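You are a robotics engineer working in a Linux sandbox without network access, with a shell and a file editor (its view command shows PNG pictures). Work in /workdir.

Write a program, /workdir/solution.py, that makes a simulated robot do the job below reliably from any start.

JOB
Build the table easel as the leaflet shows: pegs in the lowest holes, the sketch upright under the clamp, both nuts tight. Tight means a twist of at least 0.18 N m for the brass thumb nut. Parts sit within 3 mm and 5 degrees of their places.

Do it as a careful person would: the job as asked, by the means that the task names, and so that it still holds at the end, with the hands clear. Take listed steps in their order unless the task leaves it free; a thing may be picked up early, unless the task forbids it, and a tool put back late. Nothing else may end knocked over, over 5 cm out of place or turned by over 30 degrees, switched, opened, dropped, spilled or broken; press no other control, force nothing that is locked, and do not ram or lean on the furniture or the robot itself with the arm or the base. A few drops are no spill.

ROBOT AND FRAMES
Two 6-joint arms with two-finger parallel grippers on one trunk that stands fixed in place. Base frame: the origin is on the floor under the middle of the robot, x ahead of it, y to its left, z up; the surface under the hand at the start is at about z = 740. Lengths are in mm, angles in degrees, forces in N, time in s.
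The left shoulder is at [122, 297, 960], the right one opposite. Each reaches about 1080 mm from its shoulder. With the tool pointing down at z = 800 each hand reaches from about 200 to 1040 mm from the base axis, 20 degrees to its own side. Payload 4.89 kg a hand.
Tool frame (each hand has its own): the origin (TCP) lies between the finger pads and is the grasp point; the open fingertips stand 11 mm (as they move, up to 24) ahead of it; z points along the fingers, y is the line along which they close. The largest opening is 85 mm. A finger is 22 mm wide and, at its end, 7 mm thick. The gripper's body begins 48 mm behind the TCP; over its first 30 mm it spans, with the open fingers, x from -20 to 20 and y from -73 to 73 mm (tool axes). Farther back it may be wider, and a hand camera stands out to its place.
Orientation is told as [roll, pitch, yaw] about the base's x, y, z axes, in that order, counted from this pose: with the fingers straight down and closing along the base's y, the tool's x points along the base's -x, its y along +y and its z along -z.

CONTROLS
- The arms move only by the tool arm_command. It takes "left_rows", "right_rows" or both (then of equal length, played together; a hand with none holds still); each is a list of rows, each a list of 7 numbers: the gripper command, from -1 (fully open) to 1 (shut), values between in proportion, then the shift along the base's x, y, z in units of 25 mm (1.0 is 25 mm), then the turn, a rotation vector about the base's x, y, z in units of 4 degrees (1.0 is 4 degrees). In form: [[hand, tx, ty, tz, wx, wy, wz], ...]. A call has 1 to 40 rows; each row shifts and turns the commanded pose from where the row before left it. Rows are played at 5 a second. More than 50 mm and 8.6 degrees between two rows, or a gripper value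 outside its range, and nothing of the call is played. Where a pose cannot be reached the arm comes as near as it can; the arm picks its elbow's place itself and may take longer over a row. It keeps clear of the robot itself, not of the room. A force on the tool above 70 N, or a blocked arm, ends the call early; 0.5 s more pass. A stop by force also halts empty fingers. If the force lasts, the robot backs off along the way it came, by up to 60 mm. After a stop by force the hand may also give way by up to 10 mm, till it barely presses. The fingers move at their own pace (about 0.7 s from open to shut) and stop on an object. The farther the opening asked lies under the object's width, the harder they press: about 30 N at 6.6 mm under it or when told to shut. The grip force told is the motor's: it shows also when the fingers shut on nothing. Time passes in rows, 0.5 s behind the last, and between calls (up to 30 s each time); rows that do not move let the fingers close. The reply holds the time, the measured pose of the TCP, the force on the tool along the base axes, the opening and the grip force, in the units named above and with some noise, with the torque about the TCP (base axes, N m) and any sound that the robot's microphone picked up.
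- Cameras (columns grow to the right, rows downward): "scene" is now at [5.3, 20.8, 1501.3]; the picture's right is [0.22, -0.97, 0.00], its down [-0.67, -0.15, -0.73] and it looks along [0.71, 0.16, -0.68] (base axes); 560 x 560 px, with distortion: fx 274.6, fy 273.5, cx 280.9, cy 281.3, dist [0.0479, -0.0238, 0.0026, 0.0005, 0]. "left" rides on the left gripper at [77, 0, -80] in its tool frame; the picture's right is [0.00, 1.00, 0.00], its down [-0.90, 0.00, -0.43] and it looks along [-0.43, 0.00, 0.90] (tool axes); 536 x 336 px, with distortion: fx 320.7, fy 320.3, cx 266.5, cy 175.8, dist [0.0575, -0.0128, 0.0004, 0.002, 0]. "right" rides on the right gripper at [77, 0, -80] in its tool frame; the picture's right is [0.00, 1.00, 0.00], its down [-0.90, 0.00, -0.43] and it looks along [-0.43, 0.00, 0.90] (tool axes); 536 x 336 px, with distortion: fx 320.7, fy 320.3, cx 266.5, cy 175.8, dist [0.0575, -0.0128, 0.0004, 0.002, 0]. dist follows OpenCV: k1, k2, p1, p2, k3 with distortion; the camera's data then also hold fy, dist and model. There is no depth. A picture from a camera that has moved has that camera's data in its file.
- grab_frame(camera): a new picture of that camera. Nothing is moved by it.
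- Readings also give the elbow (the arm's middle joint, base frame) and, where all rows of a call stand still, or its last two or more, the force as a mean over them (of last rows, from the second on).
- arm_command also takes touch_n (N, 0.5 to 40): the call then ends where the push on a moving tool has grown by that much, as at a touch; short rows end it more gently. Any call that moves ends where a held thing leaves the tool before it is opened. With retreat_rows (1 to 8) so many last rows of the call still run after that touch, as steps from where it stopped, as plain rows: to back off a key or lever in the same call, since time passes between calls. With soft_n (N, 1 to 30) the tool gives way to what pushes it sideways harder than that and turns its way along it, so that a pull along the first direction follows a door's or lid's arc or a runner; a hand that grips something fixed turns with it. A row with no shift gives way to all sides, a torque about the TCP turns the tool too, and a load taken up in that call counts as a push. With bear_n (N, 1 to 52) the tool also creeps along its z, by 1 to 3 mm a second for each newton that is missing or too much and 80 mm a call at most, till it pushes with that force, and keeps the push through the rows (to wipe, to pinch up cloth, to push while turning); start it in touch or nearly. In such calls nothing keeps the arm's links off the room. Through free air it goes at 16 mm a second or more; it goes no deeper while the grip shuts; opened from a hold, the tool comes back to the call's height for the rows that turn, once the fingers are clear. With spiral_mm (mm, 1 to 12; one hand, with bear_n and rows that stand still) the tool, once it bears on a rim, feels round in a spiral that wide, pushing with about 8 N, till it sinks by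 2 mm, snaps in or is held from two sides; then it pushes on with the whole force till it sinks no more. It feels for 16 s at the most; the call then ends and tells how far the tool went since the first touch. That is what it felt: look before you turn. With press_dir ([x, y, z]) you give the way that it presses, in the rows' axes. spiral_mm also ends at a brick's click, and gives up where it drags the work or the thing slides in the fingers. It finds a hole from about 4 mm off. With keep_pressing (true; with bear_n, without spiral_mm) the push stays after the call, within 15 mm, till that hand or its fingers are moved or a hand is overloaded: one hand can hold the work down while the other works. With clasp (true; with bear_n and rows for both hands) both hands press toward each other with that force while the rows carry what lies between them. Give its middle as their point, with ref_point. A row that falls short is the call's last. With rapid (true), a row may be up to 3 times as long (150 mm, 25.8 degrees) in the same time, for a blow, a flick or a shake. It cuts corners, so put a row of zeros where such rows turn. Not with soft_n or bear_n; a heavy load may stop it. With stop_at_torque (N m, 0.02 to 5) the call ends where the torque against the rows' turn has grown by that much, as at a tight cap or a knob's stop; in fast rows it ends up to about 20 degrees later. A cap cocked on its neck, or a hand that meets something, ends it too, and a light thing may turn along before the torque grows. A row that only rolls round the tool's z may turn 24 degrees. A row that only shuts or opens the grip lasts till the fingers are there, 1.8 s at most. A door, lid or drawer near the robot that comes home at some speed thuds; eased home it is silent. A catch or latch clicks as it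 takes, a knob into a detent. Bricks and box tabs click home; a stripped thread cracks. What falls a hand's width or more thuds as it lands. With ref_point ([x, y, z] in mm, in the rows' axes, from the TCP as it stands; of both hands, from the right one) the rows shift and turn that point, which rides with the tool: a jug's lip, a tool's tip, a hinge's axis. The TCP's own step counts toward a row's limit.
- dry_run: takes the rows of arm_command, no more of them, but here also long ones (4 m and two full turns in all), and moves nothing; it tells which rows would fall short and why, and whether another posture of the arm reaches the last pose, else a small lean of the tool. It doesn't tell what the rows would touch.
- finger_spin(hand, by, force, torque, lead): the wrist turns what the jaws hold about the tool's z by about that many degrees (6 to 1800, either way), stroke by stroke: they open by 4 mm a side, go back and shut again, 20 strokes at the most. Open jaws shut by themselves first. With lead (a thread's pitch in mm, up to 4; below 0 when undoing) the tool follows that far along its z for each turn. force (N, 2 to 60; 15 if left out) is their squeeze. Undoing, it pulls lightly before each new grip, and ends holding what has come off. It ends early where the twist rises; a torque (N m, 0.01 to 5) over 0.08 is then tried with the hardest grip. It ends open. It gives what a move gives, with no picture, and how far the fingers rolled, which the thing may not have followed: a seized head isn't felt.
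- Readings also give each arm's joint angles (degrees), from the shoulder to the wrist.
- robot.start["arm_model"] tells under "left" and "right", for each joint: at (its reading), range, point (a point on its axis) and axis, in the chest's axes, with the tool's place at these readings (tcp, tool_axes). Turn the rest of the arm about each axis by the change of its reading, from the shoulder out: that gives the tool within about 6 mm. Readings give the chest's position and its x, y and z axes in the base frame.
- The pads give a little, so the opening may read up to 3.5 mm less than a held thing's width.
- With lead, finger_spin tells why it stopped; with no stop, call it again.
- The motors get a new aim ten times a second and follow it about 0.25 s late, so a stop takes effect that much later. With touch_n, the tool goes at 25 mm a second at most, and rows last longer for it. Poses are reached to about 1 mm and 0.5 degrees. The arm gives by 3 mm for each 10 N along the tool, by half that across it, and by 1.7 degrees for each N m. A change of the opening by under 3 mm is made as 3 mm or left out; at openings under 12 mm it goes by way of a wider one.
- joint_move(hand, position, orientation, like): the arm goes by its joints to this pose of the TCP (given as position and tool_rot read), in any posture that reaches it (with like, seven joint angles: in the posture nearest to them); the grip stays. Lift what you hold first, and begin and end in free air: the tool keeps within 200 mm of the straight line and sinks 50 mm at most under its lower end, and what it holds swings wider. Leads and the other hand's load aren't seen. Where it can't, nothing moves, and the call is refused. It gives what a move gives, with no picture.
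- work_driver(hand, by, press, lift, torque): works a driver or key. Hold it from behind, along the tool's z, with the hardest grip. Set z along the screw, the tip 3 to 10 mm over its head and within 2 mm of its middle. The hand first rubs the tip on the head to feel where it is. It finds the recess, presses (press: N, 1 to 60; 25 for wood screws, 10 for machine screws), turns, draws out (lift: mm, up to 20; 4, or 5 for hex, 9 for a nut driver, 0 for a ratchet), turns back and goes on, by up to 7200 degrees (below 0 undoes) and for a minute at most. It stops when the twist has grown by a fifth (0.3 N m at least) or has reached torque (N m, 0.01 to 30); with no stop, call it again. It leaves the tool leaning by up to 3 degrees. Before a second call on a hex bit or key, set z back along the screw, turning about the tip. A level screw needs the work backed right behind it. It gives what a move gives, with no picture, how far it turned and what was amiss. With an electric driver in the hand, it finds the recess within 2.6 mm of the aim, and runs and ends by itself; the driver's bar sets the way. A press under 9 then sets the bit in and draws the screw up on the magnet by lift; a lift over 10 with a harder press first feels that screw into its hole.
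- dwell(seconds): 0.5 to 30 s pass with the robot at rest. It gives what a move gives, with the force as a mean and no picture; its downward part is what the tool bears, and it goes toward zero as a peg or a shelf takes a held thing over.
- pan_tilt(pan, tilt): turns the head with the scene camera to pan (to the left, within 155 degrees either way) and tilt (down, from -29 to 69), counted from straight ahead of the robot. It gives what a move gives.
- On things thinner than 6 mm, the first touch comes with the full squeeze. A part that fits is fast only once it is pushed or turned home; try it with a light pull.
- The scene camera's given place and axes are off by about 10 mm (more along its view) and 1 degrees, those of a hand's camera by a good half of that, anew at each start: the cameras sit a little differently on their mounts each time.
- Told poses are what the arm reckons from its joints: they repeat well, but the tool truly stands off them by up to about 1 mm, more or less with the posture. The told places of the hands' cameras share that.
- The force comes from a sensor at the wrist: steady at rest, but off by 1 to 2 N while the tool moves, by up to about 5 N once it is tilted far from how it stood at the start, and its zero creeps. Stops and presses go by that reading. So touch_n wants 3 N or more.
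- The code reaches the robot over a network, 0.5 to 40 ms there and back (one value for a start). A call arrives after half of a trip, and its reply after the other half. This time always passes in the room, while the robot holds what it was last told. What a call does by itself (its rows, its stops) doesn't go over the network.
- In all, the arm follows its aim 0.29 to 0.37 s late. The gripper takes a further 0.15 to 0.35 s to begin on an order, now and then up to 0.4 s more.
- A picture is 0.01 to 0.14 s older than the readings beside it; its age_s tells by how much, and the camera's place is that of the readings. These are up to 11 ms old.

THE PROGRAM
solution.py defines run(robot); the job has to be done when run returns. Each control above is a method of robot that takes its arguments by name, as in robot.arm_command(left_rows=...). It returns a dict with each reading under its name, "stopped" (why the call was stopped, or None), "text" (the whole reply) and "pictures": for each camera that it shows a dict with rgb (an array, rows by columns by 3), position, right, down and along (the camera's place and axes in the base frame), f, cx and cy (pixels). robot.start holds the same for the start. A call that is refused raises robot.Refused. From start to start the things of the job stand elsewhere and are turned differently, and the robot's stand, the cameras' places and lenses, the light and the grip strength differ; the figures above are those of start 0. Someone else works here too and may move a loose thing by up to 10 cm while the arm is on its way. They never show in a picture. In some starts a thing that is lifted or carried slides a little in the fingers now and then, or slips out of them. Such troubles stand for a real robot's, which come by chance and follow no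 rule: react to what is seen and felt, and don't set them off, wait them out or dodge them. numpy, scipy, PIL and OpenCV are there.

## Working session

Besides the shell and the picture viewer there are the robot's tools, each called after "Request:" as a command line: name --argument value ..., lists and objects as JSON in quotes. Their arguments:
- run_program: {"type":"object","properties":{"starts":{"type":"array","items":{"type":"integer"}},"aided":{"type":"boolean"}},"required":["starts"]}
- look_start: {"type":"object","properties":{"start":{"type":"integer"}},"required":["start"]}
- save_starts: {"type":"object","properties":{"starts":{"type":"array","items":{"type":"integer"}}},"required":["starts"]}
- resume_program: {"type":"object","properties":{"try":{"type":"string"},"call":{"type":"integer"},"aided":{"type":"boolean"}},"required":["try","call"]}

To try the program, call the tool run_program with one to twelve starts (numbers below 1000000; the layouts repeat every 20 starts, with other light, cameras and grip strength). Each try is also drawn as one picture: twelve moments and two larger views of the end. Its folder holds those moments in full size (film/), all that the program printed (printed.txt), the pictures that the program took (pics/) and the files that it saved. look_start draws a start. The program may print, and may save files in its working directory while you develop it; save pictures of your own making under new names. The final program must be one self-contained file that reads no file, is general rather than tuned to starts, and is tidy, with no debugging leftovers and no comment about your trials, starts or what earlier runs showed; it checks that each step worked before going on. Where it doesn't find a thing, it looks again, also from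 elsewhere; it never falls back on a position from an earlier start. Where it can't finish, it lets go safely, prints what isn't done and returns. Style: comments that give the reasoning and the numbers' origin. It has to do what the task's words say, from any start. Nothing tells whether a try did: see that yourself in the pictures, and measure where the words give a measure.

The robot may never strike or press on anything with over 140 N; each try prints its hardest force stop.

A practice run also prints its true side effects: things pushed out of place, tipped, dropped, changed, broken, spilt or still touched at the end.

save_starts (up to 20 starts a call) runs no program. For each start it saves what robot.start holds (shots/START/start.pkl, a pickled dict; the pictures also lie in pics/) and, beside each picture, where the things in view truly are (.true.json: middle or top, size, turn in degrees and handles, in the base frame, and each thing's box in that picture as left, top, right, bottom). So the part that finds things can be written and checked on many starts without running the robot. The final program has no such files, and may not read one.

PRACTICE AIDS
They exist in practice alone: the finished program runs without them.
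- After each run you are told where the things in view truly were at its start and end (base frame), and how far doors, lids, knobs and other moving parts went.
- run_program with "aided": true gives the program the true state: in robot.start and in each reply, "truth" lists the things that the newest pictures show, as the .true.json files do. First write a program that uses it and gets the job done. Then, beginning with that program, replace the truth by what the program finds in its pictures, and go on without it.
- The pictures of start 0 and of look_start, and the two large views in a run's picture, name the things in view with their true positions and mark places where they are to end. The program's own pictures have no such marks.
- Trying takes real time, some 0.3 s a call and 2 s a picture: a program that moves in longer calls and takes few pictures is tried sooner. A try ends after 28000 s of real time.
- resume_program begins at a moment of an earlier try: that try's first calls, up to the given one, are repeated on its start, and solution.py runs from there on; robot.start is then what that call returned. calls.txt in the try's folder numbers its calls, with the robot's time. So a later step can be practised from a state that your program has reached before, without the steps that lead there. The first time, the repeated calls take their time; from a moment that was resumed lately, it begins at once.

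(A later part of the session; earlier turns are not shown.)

```bash
cd /workdir/dev && cat p8_hands.py
```

```text
# ---------------------------------------------------------------------------
# Taking things and setting them down.
# ---------------------------------------------------------------------------
HOVER = 55.0        # the hand stops this high over a grip, where its camera sees the thing
ENOUGH, AMPLE = 4.0, 14.0       # clearances: the least that is taken, and the most that counts


class Grip:
    """The tool's pose in a thing's frame.

    The fingers come down the floor's z and close along its y; their lowest corner ends at
    its origin. lean tips the hand about the closing line, above 0 with the camera up. cant
    tips it sideways, which gains 4 mm of reach a degree, but may leave the thing askew
    between the pads. cost says how much less the grip is liked, in mm of clearance.
    A grip that skims goes on down until the fingers touch what the thing lies on.
    """

    def __init__(self, floor, width, lean, cant, cost, skims=False):
        lean_lift, cant_lift = np.abs(np.sin(np.radians([lean, cant]))) * [11, width / 2 + 12]
        tips = floor @ shift(0, 0, lean_lift + cant_lift)
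        hand = DOWN @ ry(lean) @ shift(0, 0, -tip_reach(width))
        self.tool, self.entry = tips @ hand, tips @ rx(cant) @ hand
        self.width, self.cost, self.skims = width, cost, skims
        self.builds = cost < 10 and not cant    # the others only serve to lay a thing elsewhere


def all_round(step):
    return [rz(a) for a in range(0, 360, step)]


@functools.lru_cache(maxsize=None)
def grips(kind):
    """The fingertips stay 1.5 mm over what a thing lies on."""
    def plain(floor, width, cost=0, cants=(0, -8, 8)):
        return [(floor @ way, width, lean, cant, cost + abs(lean) / 8 + abs(cant) / 2)
                for way in all_round(180) for lean in (0, -18, 18, -35, 35) for cant in cants]

    def along_post(z, half):
        return shift(0, half - 1.5, z) @ rx(90) @ rz(90)

    def aslant(z, width, angle, aside, depth):
        """At an angle to a round thing's axis, so that it can be turned over by 90 degrees."""
        return [(shift(0, 0, z) @ ry(side * angle) @ shift(side * aside, 0, -depth), width, 0, 0, 10) for side in (-1, 1)]

    table = {
        "base": plain(SOCKETS @ shift(0, 0, -29), 38, cants=[0]),
        # The hand leans towards the stud, so that it is above the foot when the upright
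        # stands, and the camera sees the foot. The less it leans, the lower it must hold.
        "upright": [(rz(a) @ along_post(z, half), width, lean, 0, cost)
                    for a, half, width in ((0, 8, 22), (90, 11, 16))
                    for z, lean, cost in ((96, 52, 0), (82, 40, 1), (70, 28, 3))]
        + plain(along_post(120, 8), 22, 10) + plain(rz(90) @ along_post(120, 11), 16, 10),
        # Leaning, the hand is above the peg's axis at the hole, with the camera looking down on it.
        # The grips in the last line take one that lies.
        "peg": [(shift(6, 0, 23), 13.8, -22, 0, 0), (shift(5, 0, 22), 13.8, -40, 0, 3),
                (shift(0, 0, 24), 13.8, 0, 0, 10), (shift(-5, 0, 22), 13.8, 40, 0, 10)]
        + [(shift(5.85, 0, z) @ ry(-90), 13.8, lean, 0, cost) for z, lean, cost in ((29, 50, 4), (32, 0, 10), (32, 25, 10))],
        # The hand cannot pass between the uprights, so it holds the ledge outside them.
        "ledge": [(shift(86 * side, -9, 1.5) @ rz(90 - 90 * side * np.sign(lean)), 50, lean, 0, cost)
                  for side in (-1, 1) for lean, cost in ((48, 0), (58, 2), (-38, 4))] + plain(shift(0, -9, 1.5), 50, 10),
        # The canvas is held off its middle, so that one of its ends is in the camera's view.
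        "canvas": [(way @ shift(-aside, 0, CANVAS[2] - 35), CANVAS[1], lean, 0, abs(lean) / 8)
                   for way in all_round(180) for lean, aside in ((0, 20), (18, 28), (35, 29), (-18, 7))],
        "clamp": plain(shift(0, -9, -3.5), 50),
        "rail": plain(shift(0, 0, 1.5), 24),
        # The fingers pass the washer on both sides of its ridge. Leaning, the pads take it
        # near their lower corners. On a flat top only the very corners get down to it.
        "washer": [(shift(0, 0, -3), 21, 0, 0, 0), (shift(-5, 0, -4), 21, 22, 0, 2), (shift(5, 0, -4), 21, -22, 0, 3),
                   (shift(-5.8, 0, 1.3), 21, 58, 0, 9, True)],
        "nut": [(shift(0, 0, 2), 26.5, 0, 0, 0), (shift(0, 0, 2), 26.5, 25, 0, 10)]
        + aslant(9.75, 26.5, 45, 0, 4) + aslant(9.75, 26.5, 135, 8, 2.5),
        "cup": [(shift(0, 0, 16), 47, lean, 0, abs(lean) / 3) for lean in (0, -15, 15)]
        + aslant(28, 47, 45, 0, 10) + aslant(28, 47, 135, 0, 10),
    }
    return [Grip(way @ floor, *rest) for floor, *rest in table[kind] for way in likenesses(kind)]


def likenesses(kind):
    """The turns after which a thing is as before."""
    return all_round(15 if kind == "washer" else 30 if kind in ROUND else 180 if kind in ("upright", "rail") else 360)


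def upside_down(thing):
    return thing.kind in ("nut", "cup") and thing.pose[2, 2] < -0.5


def next_rests(thing):
    """The ways to set a thing down: level, on the side that is lowest now. A nut or a cup
    is stood up instead; from upside down, that goes by way of its side."""
    if upside_down(thing):
        return [ry(90) @ way for way in likenesses(thing.kind)]
    if thing.kind in ("nut", "cup"):
        return [shift()]
    up = max((rest[2, :3] for rest in LOOKS[thing.kind][2]), key=lambda v: v @ thing.pose[2, :3])
    return [turn(swing(thing.pose[:3, :3] @ up, Z)) @ thing.pose]


Hold = collections.namedtuple("Hold", "merit arm grip opening place source", defaults=[None] * 3)


class Hands(Room):
    def __init__(self, robot):
        super().__init__(robot)
        self.latest = None      # the kind of thing that a hand last went for
        self.misses = collections.Counter()     # by arm and grip; one that has missed is liked less

    def park(self, arm):
        if gap(arm.aim, arm.rest)[0] > 20:
            self.travel(arm, arm.rest)

    def loose(self, kind=None):
        return [t for t in self.things if t.place is None and t.kind in ([kind] if kind else MOVABLE)]

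    def holds(self, thing, pose, among=None, but=()):
        """The ways to take a thing that rests at the pose, or to set it down there, best
        first; among: only these ways. Wide fingers forgive more, narrow ones fit in gaps."""
        found = []
        for arm in self.arms:
            obstacles = self.obstacles(arm, [thing, *but], [self.other(arm).rest])
            choice = [Hold(-g.cost, arm, g) for g in grips(thing.kind)] if among is None else among
            for hold in (h for h in choice if h.arm is arm):
                poses = [moved(pose @ hold.grip.entry, (0, 0, dz)) for dz in (0, 25, HOVER)]
                if poses[0][2, 2] > -0.4 or self.room_along(arm, poses[:1], obstacles, hold.grip.width, close=True) < ENOUGH:
                    continue
                options = []
                for spare, cost in [(9, 0)] if hold.grip.skims else [(22, 0), (14, 2), (9, 5)]:
                    width = hold.grip.width + spare
                    room = self.room_along(arm, poses, obstacles, width, close=True, enough=ENOUGH)
                    if room >= ENOUGH:
                        options.append((min(room, AMPLE) - cost + self.ease(arm, poses[2]), width))
                    if room == -np.inf or room >= AMPLE:
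                        break
                if options:
                    merit, width = max(options)
                    merit += hold.merit - AMPLE - 4 * self.misses[arm, hold.grip]
                    found.append(hold._replace(merit=merit, opening=min(width, hold.opening or 85)))
        return sorted(found, key=lambda hold: -hold.merit)

    @staticmethod
    def ease(arm, T):
        """0 for a pose well inside the joints' ranges and on the arm's own side, else less."""
        return min(arm.slack(arm.posture(T)[0]) - 30, 0) / 6 + min(arm.sign * T[1, 3], 0) / 100

    def free_spots(self, thing, keep_off=()):
        """Poses in which the thing could be set down, with 25 mm of bare table round it;
        those in easy reach and near to it come first."""
        here = thing.middle()
        rests = [figure(thing.kind, rest)[0] for rest in next_rests(thing)]
        taken = [t.footprint() for t in self.things if t is not thing] + list(keep_off)
        grid = sorted(itertools.product(range(420, 860, 30), range(-540, 570, 30)),
                      key=lambda p: abs(p[0] - 600) + 0.3 * abs(abs(p[1]) - 250) + 0.3 * np.hypot(*(p - here[:2])))
        for (x, y), yaw in itertools.product(grid, (0, 180, 90, -90, 45, -45, 135, -135)):
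            spots = [shift(x, y, self.table) @ rz(yaw) @ rest for rest in rests]
            patch = Thing(thing.kind, spots[0]).footprint(25)
            if inset(self.top, cv2.boxPoints(patch)).min() > 10 and not any(overlap(patch, t) for t in taken):
                yield from spots

    def shift_to(self, thing, spots, wanted=None):
        """Move a thing to the first of the spots that a hand can take it to, and where
        wanted(pose) holds. One that is turned over may drop its last 4 mm."""
        first = self.holds(thing, thing.pose)
        for spot in itertools.islice(spots if first else (), 400):
            holds = self.holds(thing, moved(spot, (0, 0, 4 * (spot[2, :3] @ thing.pose[2, :3] < 0.7))), first)
            if holds and (wanted is None or wanted(spot)):
                self.take(thing, holds[0])
                if not self.set_down(holds[0].arm, spot):
                    raise Trouble("the %s met something on the way down" % thing.kind)
                return True
        return False

    def sight(self, arm, thing):
        """Find a resting thing exactly in a new picture."""
        view = arm.look()
        move, edges = fit([view], [thing], shift(*thing.middle()), CLOSE_UP, self.solids([thing]), (14, 8, 4, 2.5))
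        log("sight", thing.kind, untwist(inv(shift(*thing.middle())) @ move @ shift(*thing.middle())), edges)  #DEV
        shot("sight_" + thing.kind, view, [Thing(thing.kind, move @ thing.pose)], self.solids([thing]))  #DEV
        if edges < 0.5:
            raise Trouble("the %s is not where it was" % thing.kind)
        thing.pose = move @ thing.pose

    def take(self, thing, hold):
        arm, grip, self.latest = hold.arm, hold.grip, thing.kind
        log("take", thing.kind, arm.side, "merit %.1f cost %.1f opening %d" % (hold.merit, grip.cost, hold.opening))  #DEV
        self.misses[arm, grip] += 1     # until the thing is in the fingers
        self.park(self.other(arm))
        arm.opening = hold.opening
        self.travel(arm, moved(thing.pose @ grip.entry, (0, 0, HOVER)))
        self.sight(arm, thing)
        target = thing.pose @ grip.entry
        arm.way_out = moved(target, (0, 0, HOVER))
        arm.play(between(arm.aim, moved(target, (0, 0, HOVER - 5))) + between(arm.way_out, target, 5)[1:], touch_n=5)
        if grip.skims and not arm.reply["stopped"]:
            arm.line(moved(target, (0, 0, -5)), 0.5, touch_n=3)
        log("  down", untwist(inv(target) @ arm.pose), arm.force, arm.reply["stopped"], extra(arm))  #DEV
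        off = untwist(inv(target) @ arm.pose)
        if np.linalg.norm(off[:3]) > 3.5 + grip.skims:
            raise Trouble("the fingers met something on the way down to the " + thing.kind)
        # The full squeeze would shoot a washer out from between the pads' corners.
        arm.jaws(grip.width - 3 if grip.skims else 0)
        log("  shut", untwist(inv(target) @ arm.pose), arm.width, arm.squeeze, arm.force)  #DEV
        if not -3.5 < arm.width - grip.width < (0.8 if grip.builds else 2.5) or arm.squeeze < 8:
            arm.jaws(hold.opening)
            raise Trouble("the fingers did not close on the " + thing.kind)
        # The pads centre and square the thing; only a miss in their own plane remains.
        arm.gripped = thing.held = inv(grip.tool @ twist(off * [1, 0, 1, 0, 1, 0]))
        arm.load, arm.hold = thing, hold._replace(source=thing.pose)
        self.misses[arm, grip] -= 1
        if arm.line(arm.way_out, 12):
            raise Trouble("the %s did not come up" % thing.kind)
        arm.way_out = None

    def in_hand(self, arm, view):
        """Measure how the load lies between the pads, and return the share of its edges met.
        The camera sees the pads' plane edge-on, so it tells the load's tilt to 2 degrees only
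        and its depth to 1.5 mm. The grip tells more, as the load rested level at a known
        height, unless the picture shows that it has slid."""
        thing = arm.load
        if arm.width < arm.hold.grip.width - 3.5 or arm.squeeze < 3:
            arm.lost = True
            raise Trouble("the %s has slipped out of the fingers" % thing.kind)
        screens = self.solids([thing])
        up = (arm.gripped @ inv(arm.hold.source))[:3, 2]
        pads = arm.pose @ shift(0, 0, 12) @ ry(np.degrees(np.arctan2(up[0], up[2])))
        gripped = arm.pose @ arm.gripped

        def trial(sigma, x=0, z=0, tilt=0):
            pose = pads @ shift(x, 0, z) @ ry(tilt) @ inv(pads) @ gripped
            move, edges = fit([view], [Thing(thing.kind, pose)], pads, sigma, screens, (12, 6, 3, 2.5))
            return edges, move @ pose

        def likelihood(found):
            """A long slide or a tilt needs more proof than a short one, and one against gravity most."""
            move = found[1] @ inv(gripped)
            slide = apply(move, pads[:3, 3]) - pads[:3, 3]
            return found[0] - 0.005 * np.linalg.norm(slide) - 0.01 * gap(shift(), move)[1] \
                - 0.02 * max(min(slide[2], slide @ pads[:3, 2]), 0)

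        edges, pose = trial((1.5, 0.3, 0.25, 0.1, 0.08, 0.2))
        log("  in hand", untwist(inv(pads) @ pose @ inv(gripped) @ pads), edges)  #DEV
        if edges < 0.8:
            starts = [(x, 0) for x in (-12, -6, 6, 12)] + [(0, z) for z in (-18, -12, -6, 0, 6)]
            found = [trial((3, 0.3, 3, 0.2, 0.1, 0.2), *start) for start in starts]
            if thing.kind not in ("peg", "upright"):    # these point away from the camera and hardly show a tilt
                found += [trial((3, 0.3, 3, 0.2, 3.7, 0.2), 0, z, tilt) for z in (-12, -6, 0) for tilt in (-8, 0, 8)]
            slid = max(found, key=likelihood)
            log("  loose", untwist(inv(pads) @ slid[1] @ inv(gripped) @ pads)[[0, 2, 4]], slid[0], likelihood(slid))  #DEV
            if likelihood(slid) > max(edges + 0.12, 0.42):
                log("  SLID")  #DEV
                edges, pose = slid
                arm.gripped = inv(arm.pose) @ pose
        thing.held = inv(arm.pose) @ pose
        return edges

    def let_go(self, arm, way_out, spare=12):
        arm.jaws(arm.hold.grip.width + spare)
        self.solids()
        arm.load.held = None
        arm.load, arm.way_out = None, way_out
        arm.back_out()

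    def set_down(self, arm, spot, doubt=False):
        """Lower the load until it touches; returns False, with the load still held, if that
        is too high. Where it is in doubt or not seen, it may hang up to 25 mm lower."""
        thing = arm.load
        self.travel(arm, moved(spot @ inv(thing.held), (0, 0, HOVER - 15)))
        early = 25 if self.in_hand(arm, arm.look()) < 0.3 or doubt else 6
        heights = [*range(32, early, -4), *range(early, -7, -1)]
        target = spot @ inv(thing.held)
        arm.way_out = moved(target, (0, 0, HOVER))
        arm.play(between(arm.aim, moved(target, (0, 0, 36)), 8) + [moved(target, (0, 0, dz)) for dz in heights], touch_n=4)
        log("  set down", arm.pose[:3, 3] - target[:3, 3], arm.force, arm.reply["stopped"])  #DEV
        if arm.pose[2, 3] > target[2, 3] + early:
            arm.back_out()
            return False
        self.let_go(arm, arm.way_out)
        thing.pose = spot
        return True


def overlap(a, b):
    return cv2.rotatedRectangleIntersection(a, b)[0] > 0
```

```bash
cd /workdir/dev && cat p5_arm.py p6_room.py
```

```text
# ---------------------------------------------------------------------------
# One arm: its kinematics, the room it takes, and its moves.
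# ---------------------------------------------------------------------------
DOWN = np.diag([-1.0, 1.0, -1.0, 1.0])      # the tool at roll = pitch = yaw = 0
CAMERA = shift(77, 0, -80)                  # the hand camera's mount in the tool frame
CAMERA[:3, :3] = np.array([Y, unit((-0.903, 0, -0.43)), unit((-0.43, 0, 0.903))]).T


class Trouble(Exception):
    """A step did not work out; the text says how."""


def tip_reach(width):
    """How far the fingertips stand ahead of the TCP: 11 mm open, 24 mm nearly shut,
    swinging on 57 mm links in between."""
    return 24 - 57 + np.sqrt(57 ** 2 - (width / 2 - 6.3) ** 2)


def finger_boxes(width):
    """Pad, finger and knuckle on each side, as boxes in the tool frame."""
    tip, y = tip_reach(width), width / 2
    return [(shift(0, side * (y + dy), tip + dz), np.array(half)) for side in (-1, 1)
            for dy, dz, half in ((3.7, -19, (11, 3.7, 19)), (10, -22, (8, 4, 17)), (16, -53, (18, 16, 18)))]


def pad_shape(width):
    """The edges of the finger pads' inner faces, short of their rounded corners."""
    s, tip = Shape(), tip_reach(width)
    for side in (-1, 1):
        y = side * (width / 2 + 0.1)
        for x in (-11, 11):
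            s.edge((x, y, tip - 32), (x, y, tip - 4), -side * Y, step=1.5)
        s.edge((-8, y, tip + 0.2), (8, y, tip + 0.2), -side * Y, step=1.5)
        # The camera sees the finger's end where its rounded corner turns away.
        s.edge((11, y + side * 1.0, tip - 3), (11, y + side * 6.2, tip - 3), X, step=0.5)
    return s


@functools.lru_cache(maxsize=64)
def hand_balls(width):
    """The gripper as balls (x, y, z, radius) in the tool frame."""
    tip, y = tip_reach(width), width / 2
    balls = [(0, 0, -68, 22), (0, 0, -108, 40), (0, 0, -140, 42), (0, 0, -185, 42),   # body and flange
             (-42, 0, -88, 17), (-42, 0, -106, 17), (55, 0, -100, 10), (81, 0, -89, 20)]  # boxes, camera
    for side in (-1, 1):
        balls += [(x, side * (y + 3.5), tip - back, 3.5) for x in (-7.5, 0, 7.5) for back in (3.5, 12, 22)]
        balls += [(0, side * (y + 8), tip - 14, 7), (0, side * (y + 8), tip - 26, 8), (0, side * 25, -68, 21)]
        for x in (-7, 7):
            balls += [(x, side * (y + 14), tip - 46, 12), (x, side * (38 + 0.28 * width), -50 - 0.1 * width, 12),
                      (x, side * (46 + 0.17 * width), -66 - 0.12 * width, 12)]
    return np.array(balls)


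def between(A, B, step=25.0, angle=7.0, spin=0):
    """Poses from A (left out) to B: the TCP goes straight, the tool's axis swings the short
    way, and the tool rolls about that axis, by spin whole turns more than it must."""
    tilt = swing(A[:3, 2], B[:3, 2])
    roll = heading((inv(turn(tilt) @ A) @ B)[:3, 0]) + 360 * spin
    n = max(1, int(np.ceil(max(gap(A, B)[0] / step, np.linalg.norm([*tilt, roll]) / angle))))
    poses = []
    for t in np.arange(1, n + 1) / n:
        T = turn(tilt * t) @ A @ rz(roll * t)
        T[:3, 3] = (1 - t) * A[:3, 3] + t * B[:3, 3]
        poses.append(T)
    return poses


def angle_about(axis, a, b):
    a, b = a - axis * (a @ axis), b - axis * (b @ axis)
    return np.degrees(np.arctan2(axis @ np.cross(a, b), a @ b))


class Arm:
    def __init__(self, robot, side):
        self.robot, self.side = robot, side
        self.sign = 1 if side == "left" else -1
        model = robot.start["arm_model"][side]
        chest = shift(*robot.start["chest position"])
        chest[:3, :3] = np.array(robot.start["chest axes"]).T
        used = [0, 1, 3, 4, 5, 6]       # the model's third joint is a fixed dummy
        self.at = np.array(model["at"])[used]
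        self.range = np.array(model["range"])[used]
        self.points = apply(chest, np.array(model["point"])[used])
        self.axes = unit(np.array(model["axis"])[used] @ chest[:3, :3].T)
        self.tool = shift(*model["tcp"])
        self.tool[:3, :3] = np.array(model["tool_axes"]).T
        self.tool = chest @ self.tool
        self.mount = CAMERA             # the camera's pose in the tool frame, until it is measured
        self.teal = None                # the tints of the table top in this camera
        self.opening = 85.0             # as asked for
        self.rest = shift(470, 460 * self.sign, 1160) @ DOWN    # where it waits, clear of the work
        self.load = self.hold = None    # the thing in the fingers, and how it was taken
        self.gripped = None             # its pose in the tool frame, going by the grip alone
        self.lost = False               # whether it has slipped out
        self.way_out = None             # in close quarters: the pose to back straight out to
        self.read(robot.start)
        self.aim = self.pose

    def read(self, reply):
        self.reply = reply
        heard(self)  #DEV
        self.pose = Rotation.from_euler("xyz", reply[self.side + "_tool_rot"], degrees=True).as_rotvec(degrees=True)
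        self.pose = shift(*reply[self.side + "_position"]) @ turn(self.pose) @ DOWN
        self.force = np.array(reply.get(self.side + "_mean force", reply[self.side + "_contact_force"]), float)
        self.torque = np.array(reply[self.side + "_ft_torque"], float)
        self.width = float(reply[self.side + "_width"])
        self.squeeze = float(reply[self.side + "_gripper_force"])
        return reply

    def posture(self, T):
        """Joint angles for a tool pose, with the elbow and wrist bent as at the start, and
        the points along the arm; None where the pose is out of reach."""
        up, lift, _, _, cross, roll = self.axes
        p = self.points
        wrist0 = p[5] + roll * ((p[4] - p[5]) @ roll)       # where the last two axes meet
        wrist = apply(T @ inv(self.tool), wrist0)
        offset, out = (wrist0 - p[0]) @ lift, (wrist - p[0])[:2]
        if np.linalg.norm(out) < abs(offset) + 80:
            return None
        pan = (heading(out) + np.degrees(np.arccos(offset / np.linalg.norm(out))) - heading(lift)) * up[2]
        swivel = shift(*p[0]) @ turn(up * pan) @ shift(*-p[0])
        T, wrist = inv(swivel) @ T, apply(inv(swivel), wrist)
        z0, z = self.tool[:3, 2], T[:3, 2]
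        if abs(z @ lift) > 0.94:        # within 20 degrees of the wrist's singular pose
            return None
        pitch = angle_about(lift, np.cross(lift, z0), np.cross(lift, z))
        tilt = turn(lift * pitch)
        bend = angle_about(cross, z0, tilt[:3, :3].T @ z)
        spin = angle_about(roll, self.tool[:3, 0], (tilt @ turn(cross * bend))[:3, :3].T @ T[:3, 0])
        fore_end = wrist + apply(tilt, p[3] - wrist0)
        upper, fore, span = (v - lift * (v @ lift) for v in (p[2] - p[1], p[3] - p[2], fore_end - p[1]))
        a, b, c = (np.linalg.norm(v) for v in (upper, fore, span))
        if not abs(a - b) < c < a + b:
            return None
        elbow = np.degrees(np.arccos((c * c - a * a - b * b) / (2 * a * b))) - angle_about(lift, upper, fore)
        shoulder = angle_about(lift, upper + apply(turn(lift * elbow), fore), span)
        change = np.array([pan, shoulder, elbow, (pitch - shoulder - elbow) * (self.axes[3] @ lift), bend, spin])
        middle = self.range.mean(1)
        q = middle + wrap(self.at + change - middle)
        knee = p[1] + apply(turn(lift * shoulder), p[2] - p[1])
        chain = [knee + lift * ((p[3] - p[2]) @ lift), fore_end, wrist + apply(tilt, p[4] - wrist0), wrist]
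        return q, apply(swivel, chain)

    def slack(self, q):
        """Degrees left to the nearest joint stop. A straight elbow counts as one from 12
        degrees before: there the model's 6 mm of doubt matter."""
        return min((q - self.range[:, 0] - [0, 0, 10, 0, 0, 0]).min(), (self.range[:, 1] - q).min())

    def balls(self, T, width, chain):
        """Hand, wrist and forearm as balls in the base frame. The forearm's end is 64 mm in
        radius and the wrist's links 46 mm; each gets the model's 6 mm of doubt on top."""
        hand = hand_balls(width)
        links = [np.c_[np.linspace(a, b, len(radii)), radii]
                 for a, b, radii in zip(chain, chain[1:], ([70] * 10, (70, 64, 52, 52), (52, 52, 52)))]
        return np.vstack([np.c_[apply(T, hand[:, :3]), hand[:, 3]]] + links)

    def rows(self, poses):
        rows, last = [], self.aim
        for T in poses:
            rows.append([1 - self.opening / 42.5, *(T[:3, 3] - last[:3, 3]) / 25, *rotvec_of(T @ inv(last)) / 4])
            last = T
        return [[float(v) for v in row] for row in rows]

    def play(self, poses, **options):
        """Run through the poses; returns why the arm stopped early, or None."""
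        for i in range(0, len(poses), 40):
            chunk = poses[i:i + 40]
            reply = self.read(self.robot.arm_command(**{self.side + "_rows": self.rows(chunk)}, **options))
            self.aim = chunk[-1]
            # A push bends the arm by up to 0.3 mm a newton; any more is a shortfall.
            off, askew = gap(self.aim, self.pose)
            short = off > 6 + 0.35 * np.linalg.norm(self.force) or askew > 4
            if reply["stopped"] or short or "bear_n" in options:
                self.aim = self.pose
            if self.load and "left the tool" in str(reply["stopped"]):
                self.lost = True
                raise Trouble("the %s has slipped out of the fingers" % self.load.kind)
            if reply["stopped"] or (short and "bear_n" not in options):
                return reply["stopped"] or "the arm fell short"
        return None

    def line(self, T, step=25.0, rest=0, **options):
        """Go straight to T, then stand for some rows, which gives a mean force."""
        return self.play(between(self.aim, T, step) + [T] * rest, **options)

    def settle(self, T):
        """Go to T and take out the millimetre by which the arm stops off its aim."""
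        aim = T
        for _ in range(4):
            stopped = self.line(aim, 5, rest=1)
            miss = T[:3, 3] - self.pose[:3, 3]
            if stopped or not 0.3 < np.linalg.norm(miss) < 3:
                break
            aim = moved(aim, miss)
        return stopped

    def back_out(self):
        if self.way_out is not None:
            self.line(self.way_out, 12)
            self.way_out = None

    def jaws(self, opening):
        self.opening = float(np.clip(opening, 0, 85))
        self.play([self.aim] * 3)

    def look(self):
        return keep(View(self.robot.grab_frame(camera=self.side)["pictures"][self.side], self))  #DEV
        return View(self.robot.grab_frame(camera=self.side)["pictures"][self.side], self)


# ---------------------------------------------------------------------------
# What stands where, and ways for an arm between those things.
# ---------------------------------------------------------------------------
class Thing:
    def __init__(self, kind, pose, shape=None):
        self.kind, self.pose = kind, pose
        self.shape = shape or SHAPES[kind]
        self.held = None        # its pose in the tool frame while it is carried
        self.place = None       # its pose in the base's frame once it is built in
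        self.turned = 0         # of a nut: how far it is screwed on, in degrees

    def solids(self):
        return placed(self.shape, self.pose)

    def hull(self):
        """Points on its solids' edges, in its own frame, at most 15 mm apart."""
        points = []
        for pose, half in self.shape.solids:
            grid = [np.linspace(-h, h, 2 + int(h / 7.5)) for h in half]
            cloud = np.array(list(itertools.product(*grid)))
            points.append(apply(pose, cloud[(np.abs(cloud) > half - 1e-6).sum(1) >= 2]))
        return np.vstack(points)

    def outline(self):
        return np.vstack([corners(*solid) for solid in self.solids()])

    def middle(self):
        return (self.outline().min(0) + self.outline().max(0)) / 2

    def footprint(self, border=0):
        centre, size, angle = cv2.minAreaRect(self.outline()[:, :2].astype(np.float32))
        return centre, (size[0] + 2 * border, size[1] + 2 * border), angle


class Obstacles:
    """Boxes, balls and the table top, for measuring how near an arm comes to them."""

    def __init__(self, solids, balls, table):
        solids = solids + [(shift(0, 0, table - 100), np.array([2000.0, 2000.0, 100.0]))]
        back = np.array([inv(pose) for pose, _ in solids])
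        self.axes, self.origins = back[:, :3, :3].reshape(-1, 3).T, back[:, :3, 3].ravel()
        self.half = np.ravel([half for _, half in solids])
        self.balls = np.reshape(balls, (-1, 4))

    def gaps(self, balls):
        out = (np.abs(balls[:, :3] @ self.axes + self.origins) - self.half).reshape(len(balls), -1, 3)
        to_boxes = np.sqrt((np.maximum(out, 0) ** 2).sum(2).min(1))
        to_balls = (cdist(balls[:, :3], self.balls[:, :3]) - self.balls[:, 3]).min(1, initial=np.inf)
        return np.minimum(to_boxes, to_balls) - balls[:, 3]


class Room:
    def __init__(self, robot):
        self.arms = [Arm(robot, "left"), Arm(robot, "right")]
        self.table = 740.0      # as the task tells it, until the cameras have measured it
        self.top = None         # the table top's outline
        self.things = []

    def other(self, arm):
        return self.arms[arm is self.arms[0]]

    def solids(self, but=()):
        """The boxes of all things; those in a hand are first moved to where it is now."""
        for arm in self.arms:
            if arm.load:
                arm.load.pose = arm.pose @ arm.load.held
        return [s for t in self.things if t not in but for s in t.solids()]

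    def obstacles(self, arm, but=(), other_at=None):
        """All that is in an arm's way, with the other arm where it is, or at the given poses."""
        other, balls = self.other(arm), []
        for pose in other_at or [other.pose]:
            posture = other.posture(pose)
            if posture:     # with 6 mm for the doubt in the arms' model
                balls += [b + [0, 0, 0, 6] for b in other.balls(pose, other.width, posture[1]) if b[3] > 7.5]
        return Obstacles(self.solids([arm.load, *but]), balls, self.table)

    def clearances(self, arm, poses, obstacles, width=None, load=None, close=False):
        """Yields the clearance at each pose; -inf where the arm cannot follow.
        load: points that ride along, in the tool frame. close: the fingertips are meant to
        come near and their place is well known, so their clearance counts four times."""
        last = None
        for T in poses:
            posture = arm.posture(T)
            # A jump of 60 degrees between neighbouring poses means a way across a joint's stop.
            if posture is None or arm.slack(posture[0]) < 3 or (last is not None and np.abs(posture[0] - last).max() > 60):
                yield -np.inf
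                return
            last = posture[0]
            balls = arm.balls(T, max(arm.width, arm.opening) if width is None else width, posture[1])
            if load is not None:
                balls = np.vstack([balls, np.c_[apply(T, load), np.zeros(len(load))]])
            yield (obstacles.gaps(balls) * np.where(close & (balls[:, 3] < 9), 4, 1)).min()

    def room_along(self, *way, enough=-np.inf, **options):
        """The least of the clearances, or the first that is not enough."""
        least = np.inf
        for room in self.clearances(*way, **options):
            least = min(least, room)
            if least < enough:
                break
        return least

    def route(self, arm, goal, but=(), start=None):
        """Poses that lead to the goal clear of everything: straight if that is free, else
        lifted, else by way of the open air in front of the arm's shoulder."""
        start = arm.aim if start is None else start
        obstacles = self.obstacles(arm, but)
        load = None if arm.load is None else apply(arm.load.held, arm.load.hull())
        ends = [self.room_along(arm, [T], obstacles, load=load) for T in (start, goal)]
        if ends[1] <= 0:
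            return None

        def raised(T):
            return [T, T @ shift(0, 0, -70)] + [moved(T, (0, 0, dz)) for dz in (60, 130, 210, 300) if T[2, 3] + dz < self.table + 520]

        hubs = [None]
        for x, y, z in ((520, 250, 400), (520, 0, 420), (480, 380, 250), (650, 250, 480), (400, 200, 300)):
            for T in (start, goal, DOWN):
                hubs.append(T.copy())
                hubs[-1][:3, 3] = x, arm.sign * y, self.table + z
        ways = [[T for T in (start, a, hub, b, goal) if T is not None]
                for a in raised(start) for b in raised(goal) for hub in hubs]
        ways.sort(key=lambda w: np.linalg.norm(np.diff([T[:3, 3] for T in w], axis=0), axis=1).sum() + 150 * len(w))
        legs = {}

        def need(T, margin, gain):
            """25 mm is kept in the open. At an end and straight above it, nearly what the end
            itself has will do; any way aside has to gain room as it goes."""
            return min(margin, *(room - 2 + gain * np.hypot(*(T - end)[:2, 3]) for end, room in zip((start, goal), ends)))

        def leg(A, B, *rule):
            key = A.tobytes(), B.tobytes(), rule
            if key not in legs:
                legs[key] = [] if np.allclose(A, B) else None
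                for spin in (0, 1, -1) if legs[key] is None else ():
                    poses = [A] + between(A, B, 20, 6, spin)
                    if all(room >= need(T, *rule) for T, room in zip(poses, self.clearances(arm, poses, obstacles, load=load))):
                        legs[key] = between(A, B, 40, 8, spin)
                        break
            return legs[key]

        for rule in ((25, 0.25), (10, 0.05)):
            log("  route", rule) if rule[0] < 25 else 0  #DEV
            for way in ways:
                poses = []
                for A, B in zip(way, way[1:]):
                    part = leg(A, B, *rule)
                    if part is None:
                        break
                    poses += part + part[-1:]       # a row's rest keeps the corner from being cut
                else:
                    return poses or [goal]
        return None

    def guard_allows(self, arm, poses, busy):
        """Whether the robot's own guard, which keeps the arms wider apart than their shapes
        need, lets one arm go through the poses and then the other through the busy ones."""
        other = self.other(arm)
        poses = [moved(poses[0], (0, 150 * arm.sign, 150))] + poses
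        reply = arm.robot.dry_run(**{arm.side + "_rows": arm.rows(poses + poses[-1:] * len(busy)),
                                     other.side + "_rows": other.rows([other.aim] * len(poses) + busy)})
        log("  guard", reply["text"][:150])  #DEV
        return not any(key.endswith("would fall short") for key in reply)

    def travel(self, arm, goal, but=()):
        poses = self.route(arm, goal, but)
        if poses is None:
            raise Trouble("no free way for the %s arm" % arm.side)
        stopped = arm.play(poses)
        if stopped:
            raise Trouble("the %s arm stopped on its way: %s" % (arm.side, stopped))
        # A stop or a press leaves the robot's own aim unknown by some mm. In free air the
        # pose shows it again, to the 1 mm and 0.5 degrees within which poses are reached.
        off, askew = gap(arm.aim, arm.pose)
        log("  arrived", off, askew)  #DEV
        if off > 1.2 or askew > 0.5:
            arm.aim = arm.pose
```

```bash
cd /workdir/dev && cat z_catch.py && cat p3_parts.py && cat ed.py sm.sh lg.sh
```

```text
_insert=Job.insert
def roll_room(arm,sign):
    a=0
    while a<350:
        p=arm.posture(arm.pose@rz(sign*(a+10))); q0=arm.posture(arm.pose@rz(sign*a))
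        if p is None or arm.slack(p[0])<6 and abs(p[0][-1])>160 or abs(p[0][-1]-q0[0][-1])>60: break
        a+=10
    return a
def roll(arm,goal,by,name):
    held=arm.load.held; n=max(int(abs(by)/8)+1,1); A=arm.aim
    arm.play([A@held@rz(-a)@inv(held) for a in np.linspace(0,by,n+1)[1:]],bear_n=4)
    log('  X',name,by,(inv(goal)@arm.pose@held)[:3,3],arm.force@goal[:3,:3],arm.torque,arm.reply['stopped'])
def insert(self,arm,goal,fitting):
    if arm.load.kind!='nut': return _insert(self,arm,goal,fitting)
    thing=arm.load; rng=np.random.default_rng(int(arm.reply['time_s']))
    for r in (rng.uniform(1.2,3),0):
        a=rng.uniform(0,6.28); aim=goal@shift(r*np.cos(a),r*np.sin(a))
        arm.settle(aim@shift(0,0,11)@inv(thing.held)); idle=arm.force,arm.torque
        log('  X try',r,'idle',arm.force@goal[:3,:3],'q',arm.posture(arm.pose)[0][-1])
        left=self.press(arm,aim,fitting,idle); log('  X touch',left)
        ahead=roll_room(arm,1); back=max(0,240-ahead)
        arm.play([arm.aim]*4,bear_n=4); log('  X bear',(inv(goal)@arm.pose@thing.held)[:3,3],arm.force@goal[:3,:3])
        if back: roll(arm,goal,-back,'back')
        roll(arm,goal,120,'on'); roll(arm,goal,120,'on')
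        P=arm.aim
        for h in (1,2,3):
            st=arm.line(moved(P,h*goal[:3,2]),1,rest=3,touch_n=5)
            log('  X pull',h,(inv(goal)@arm.pose@thing.held)[:3,3],arm.force@goal[:3,:3],'vs idle',(arm.force-idle[0])@goal[:3,2],bool(st))
            if st or (arm.force-idle[0])@goal[:3,2]<-4: break
        arm.line(P,1)
        arm.play([arm.aim]*4,bear_n=4); log('  X bear',(inv(goal)@arm.pose@thing.held)[:3,3],arm.force@goal[:3,:3])
        if r:
            roll(arm,goal,-240,'undo')
            if ahead<240: roll(arm,goal,-20,'undo')
            st=arm.line(moved(arm.pose,4*goal[:3,2]),1,rest=2,touch_n=5); log('  X lifted',(inv(goal)@arm.pose@thing.held)[:3,3],(arm.force-idle[0])@goal[:3,2],bool(st))
            if st: return
Job.insert=insert


# ---------------------------------------------------------------------------
# The kit. Sizes were measured on the parts; places follow the leaflet.
# In each part's frame x runs along the easel's width, -y is the front and z is up.
# ---------------------------------------------------------------------------
SPAN = 60.0             # the uprights stand this far to each side of the middle
PLATE = 19.8            # the top of the base's plate, which stands on low feet
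SOCKET_DEPTH = 36.0
POST = 235.0            # an upright's wood; its stud goes on to STUD_TIP
STUD_TIP = 257.0
LOW_HOLE = 68.0         # the lowest of three peg holes, 35 mm apart
BOARD = 12.0            # thickness of ledge, clamp and rail
LEDGE_Z = LOW_HOLE + 7  # the ledge lies on the pegs' 14 mm heads
CANVAS = np.array([178.0, 16.0, 127.0])
SOCKETS = shift(0, 28.6, 57.3) @ rx(-10)            # top of the base's block, leaning back
FEET = SOCKETS @ shift(0, 0, -SOCKET_DEPTH)         # the sockets' floors
# A socket is 0.5 mm wider than its upright, which therefore sags back by 0.8 degrees more.
EASEL = FEET @ shift(0, 0, SOCKET_DEPTH / 2) @ rx(-0.8) @ shift(0, 0, -SOCKET_DEPTH / 2)
RECESS = shift(82, -50, PLATE)
FLIP = rx(180)
ROUND = ("peg", "washer", "nut", "cup")
SEATS = {                                           # where the block keeps its small parts
    "nut": [shift(60, -28, 20), shift(60, 28, 20)],
    "washer": [shift(-70, -24, 28), shift(-15, -24, 28)],
    "peg": [shift(-70, 24, 4), shift(-15, 24, 4)],
}


def base_shape():
    s = Shape()
    s.box((240, 160, 17), shift(0, 0, PLATE - 8.5))
    s.solids.append((shift(0, 0, 1.5), np.array([110.0, 70.0, 1.5])))
    s.box((190, 38, 44), SOCKETS @ shift(0, 0, -22), skip=("-z",))
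    for side in (-1, 1):
        s.rim(SOCKETS @ shift(side * SPAN), 22.5, 16.5)
    s.ring(RECESS, 44.4)
    return s


def upright_shape():
    s = Shape()
    s.box((22, 16, POST - 8), shift(0, 0, POST / 2), skip=("-z", "+z"))
    for z, up in ((0, -1), (POST, 1)):      # the ends have chamfers 2 mm wide and 4 mm high
        for side in (-1, 1):
            s.edge((-11, 8 * side, z - 4 * up), (11, 8 * side, z - 4 * up), side * Y, unit((0, 2 * side, up)), step=2)
            s.edge((11 * side, -8, z - 4 * up), (11 * side, 8, z - 4 * up), side * X, unit((2 * side, 0, up)), step=2)
            s.edge((-9, 6 * side, z), (9, 6 * side, z), up * Z, unit((0, 2 * side, up)), step=2)
            s.edge((9 * side, -6, z), (9 * side, 6, z), up * Z, unit((2 * side, 0, up)), step=2)
        s.solids.append((shift(0, 0, z - 2 * up), np.array([9.0, 6.0, 2.0])))
    for k in range(3):
        for side in (-1, 1):
            s.ring(shift(0, 8 * side, LOW_HOLE + 35 * k) @ rx(-90 * side), 8.2)
    s.round(shift(), POST, STUD_TIP - 1, 5.8)
    s.ring(shift(0, 0, STUD_TIP), 3.9, outer=True)      # the flat on the stud's chamfered tip
    s.solids.append((shift(0, 0, (POST + STUD_TIP) / 2 - 1), np.array([2.0, 2.0, 11.5])))
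    return s


def slider_shape(length):
    """Ledge or clamp; the origin is on the board's underside, between the square holes."""
    s = Shape()
    for side in (-1, 1):
        s.rim(shift(side * SPAN, 0, BOARD), 23, 17)
        s.rim(shift(side * SPAN) @ FLIP, 23, 17)
    if length == 200:       # the ledge: one lip, on top at the front
        s.box((length, 50, BOARD), shift(0, -9, 6), skip=("-y+z",))
        s.box((length, 3.8, 5.4), shift(0, -32, 14.7), skip=("-z",))
    else:                   # the clamp: two lips underneath
        s.box((length, 50, BOARD), shift(0, -9, 6), skip=("-y-z", "+y-z"))
        for y in (-32, 14):
            s.box((length, 3.8, 5.4), shift(0, y, -2.7), skip=("+z",))
    return s


def canvas_shape():
    """Close up, only an end of its top tells where it is lengthwise, so the ends get as many
    points as the long edges have worth."""
    s = plain_shape(CANVAS)
    for side in (-1, 1):
        s.edge(*(CANVAS * (side / 2, y, 1) for y in (-0.5, 0.5)), Z, side * X, step=0.9)
    return s


def rail_shape():
    s = Shape()
    s.box((170, 24, BOARD), shift(0, 0, 6))
    for side in (-1, 1):
        s.ring(shift(side * SPAN, 0, BOARD), 7.9)
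        s.ring(shift(side * SPAN) @ FLIP, 7.9)
    return s


def turned_shape(*sections, bore=None):
    """A round part from (z0, z1, d0, d1) sections; its solids are the inscribed boxes."""
    s = Shape()
    for z0, z1, d0, d1 in sections:
        if z1 - z0 > 3:
            s.round(shift(), z0, z1, d0, d1)
        s.ring(shift(0, 0, z0) @ FLIP, d0, outer=True)
        s.ring(shift(0, 0, z1), d1, outer=True)
        for a in (0, 30, 60):
            s.solids.append((shift(0, 0, (z0 + z1) / 2) @ rz(a), np.array([0.35 * d0, 0.35 * d0, (z1 - z0) / 2])))
    if bore:
        s.ring(shift(0, 0, sections[0][0]) @ FLIP, bore)
        s.ring(shift(0, 0, sections[-1][1]), bore)
    return s


def peg_shape():
    """The origin is at the tip of the 16 mm pin, which tapers over its first 2 mm."""
    s = turned_shape((1.7, 16, 7.7, 7.7), (16.4, 47.7, 13.7, 13.7))
    s.solids.append((shift(0, 0, 1), np.array([1.8, 1.8, 1.0])))
    return s


def cup_shape():
    s = turned_shape((0, 49.8, 41.5, 48))
    s.ring(shift(0, 0, 49.6), 45)
    s.solids += [(shift(0, 0, 37) @ rz(a), np.array([15.8, 15.8, 11.5])) for a in (0, 30, 60)]
    return s


def plain_shape(size, lift=0.0):
    s = Shape()
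    s.box(size, shift(0, 0, lift + size[2] / 2))
    return s


def leaflet_shape():
    """A card that leans back by 32 degrees, and the foot plate behind it."""
    s = Shape()
    s.box((425, 2, 312), rx(-32) @ shift(0, 1, 156), skip=("+y",))
    s.solids.append((shift(0, 75, 2), np.array([212.0, 75.0, 2.0])))
    return s


def block_shape():
    """The small parts' block, with a ridge under each washer."""
    s = plain_shape((200, 100, 20))
    s.solids += [(seat @ shift(0, 0, -4), np.array([4.0, 18.0, 4.0])) for seat in SEATS["washer"]]
    return s


def holder_shape():
    s = plain_shape((120, 70, 8))
    s.solids.append((shift(0, 0, 15), np.array([60.0, 16.0, 15.0])))
    return s


SHAPES = {
    "base": base_shape(),
    "upright": upright_shape(),
    "peg": peg_shape(),
    "ledge": slider_shape(200),
    "canvas": canvas_shape(),
    "clamp": slider_shape(164),
    "rail": rail_shape(),
    "washer": turned_shape((0, 2, 21, 21), bore=6.4),
    "nut": turned_shape((0, 4, 15, 15), (5, 15, 25.8, 25), bore=5.9),
    "cup": cup_shape(),
    "block": block_shape(),
    "holder": holder_shape(),
    "leaflet": leaflet_shape(),
}
def sub(f,old,new):
    s=open(f).read(); assert s.count(old)==1,(f,old,s.count(old)); open(f,'w').write(s.replace(old,new))
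def between(f,a,b,new):
    s=open(f).read(); i=s.index(a); j=s.index(b,i) if b else len(s); open(f,'w').write(s[:i]+new+s[j:])
#!/bin/bash
# summary of a batch: troubles and retries
for d in /workdir/runs/$1_start*; do echo "${d##*start}: $(grep -h 'TROUBLE\|AGAIN\|  route\|poked' $d/log.txt | cut -c1-90 | sed 's/TROUBLE //; s/  */ /g' | tr '\n' ';' | cut -c1-400) stuck $(grep -c ' stuck ' $d/log.txt) spiral $(grep -c ' spiral ' $d/log.txt)"; done
#!/bin/bash
# lg.sh DIR [before] [after]: log lines round each trouble
grep -v "  spot\|  found\|  seat \|  arrived" /workdir/runs/$1/log.txt | sed -e 's/; the commanded pose[^"]*"*//; s/the force on the tool changed by as much as was asked/TOUCH/g; s/  */ /g' | grep -B${2:-12} -A${3:-1} "TROUBLE" | cut -c1-170
```

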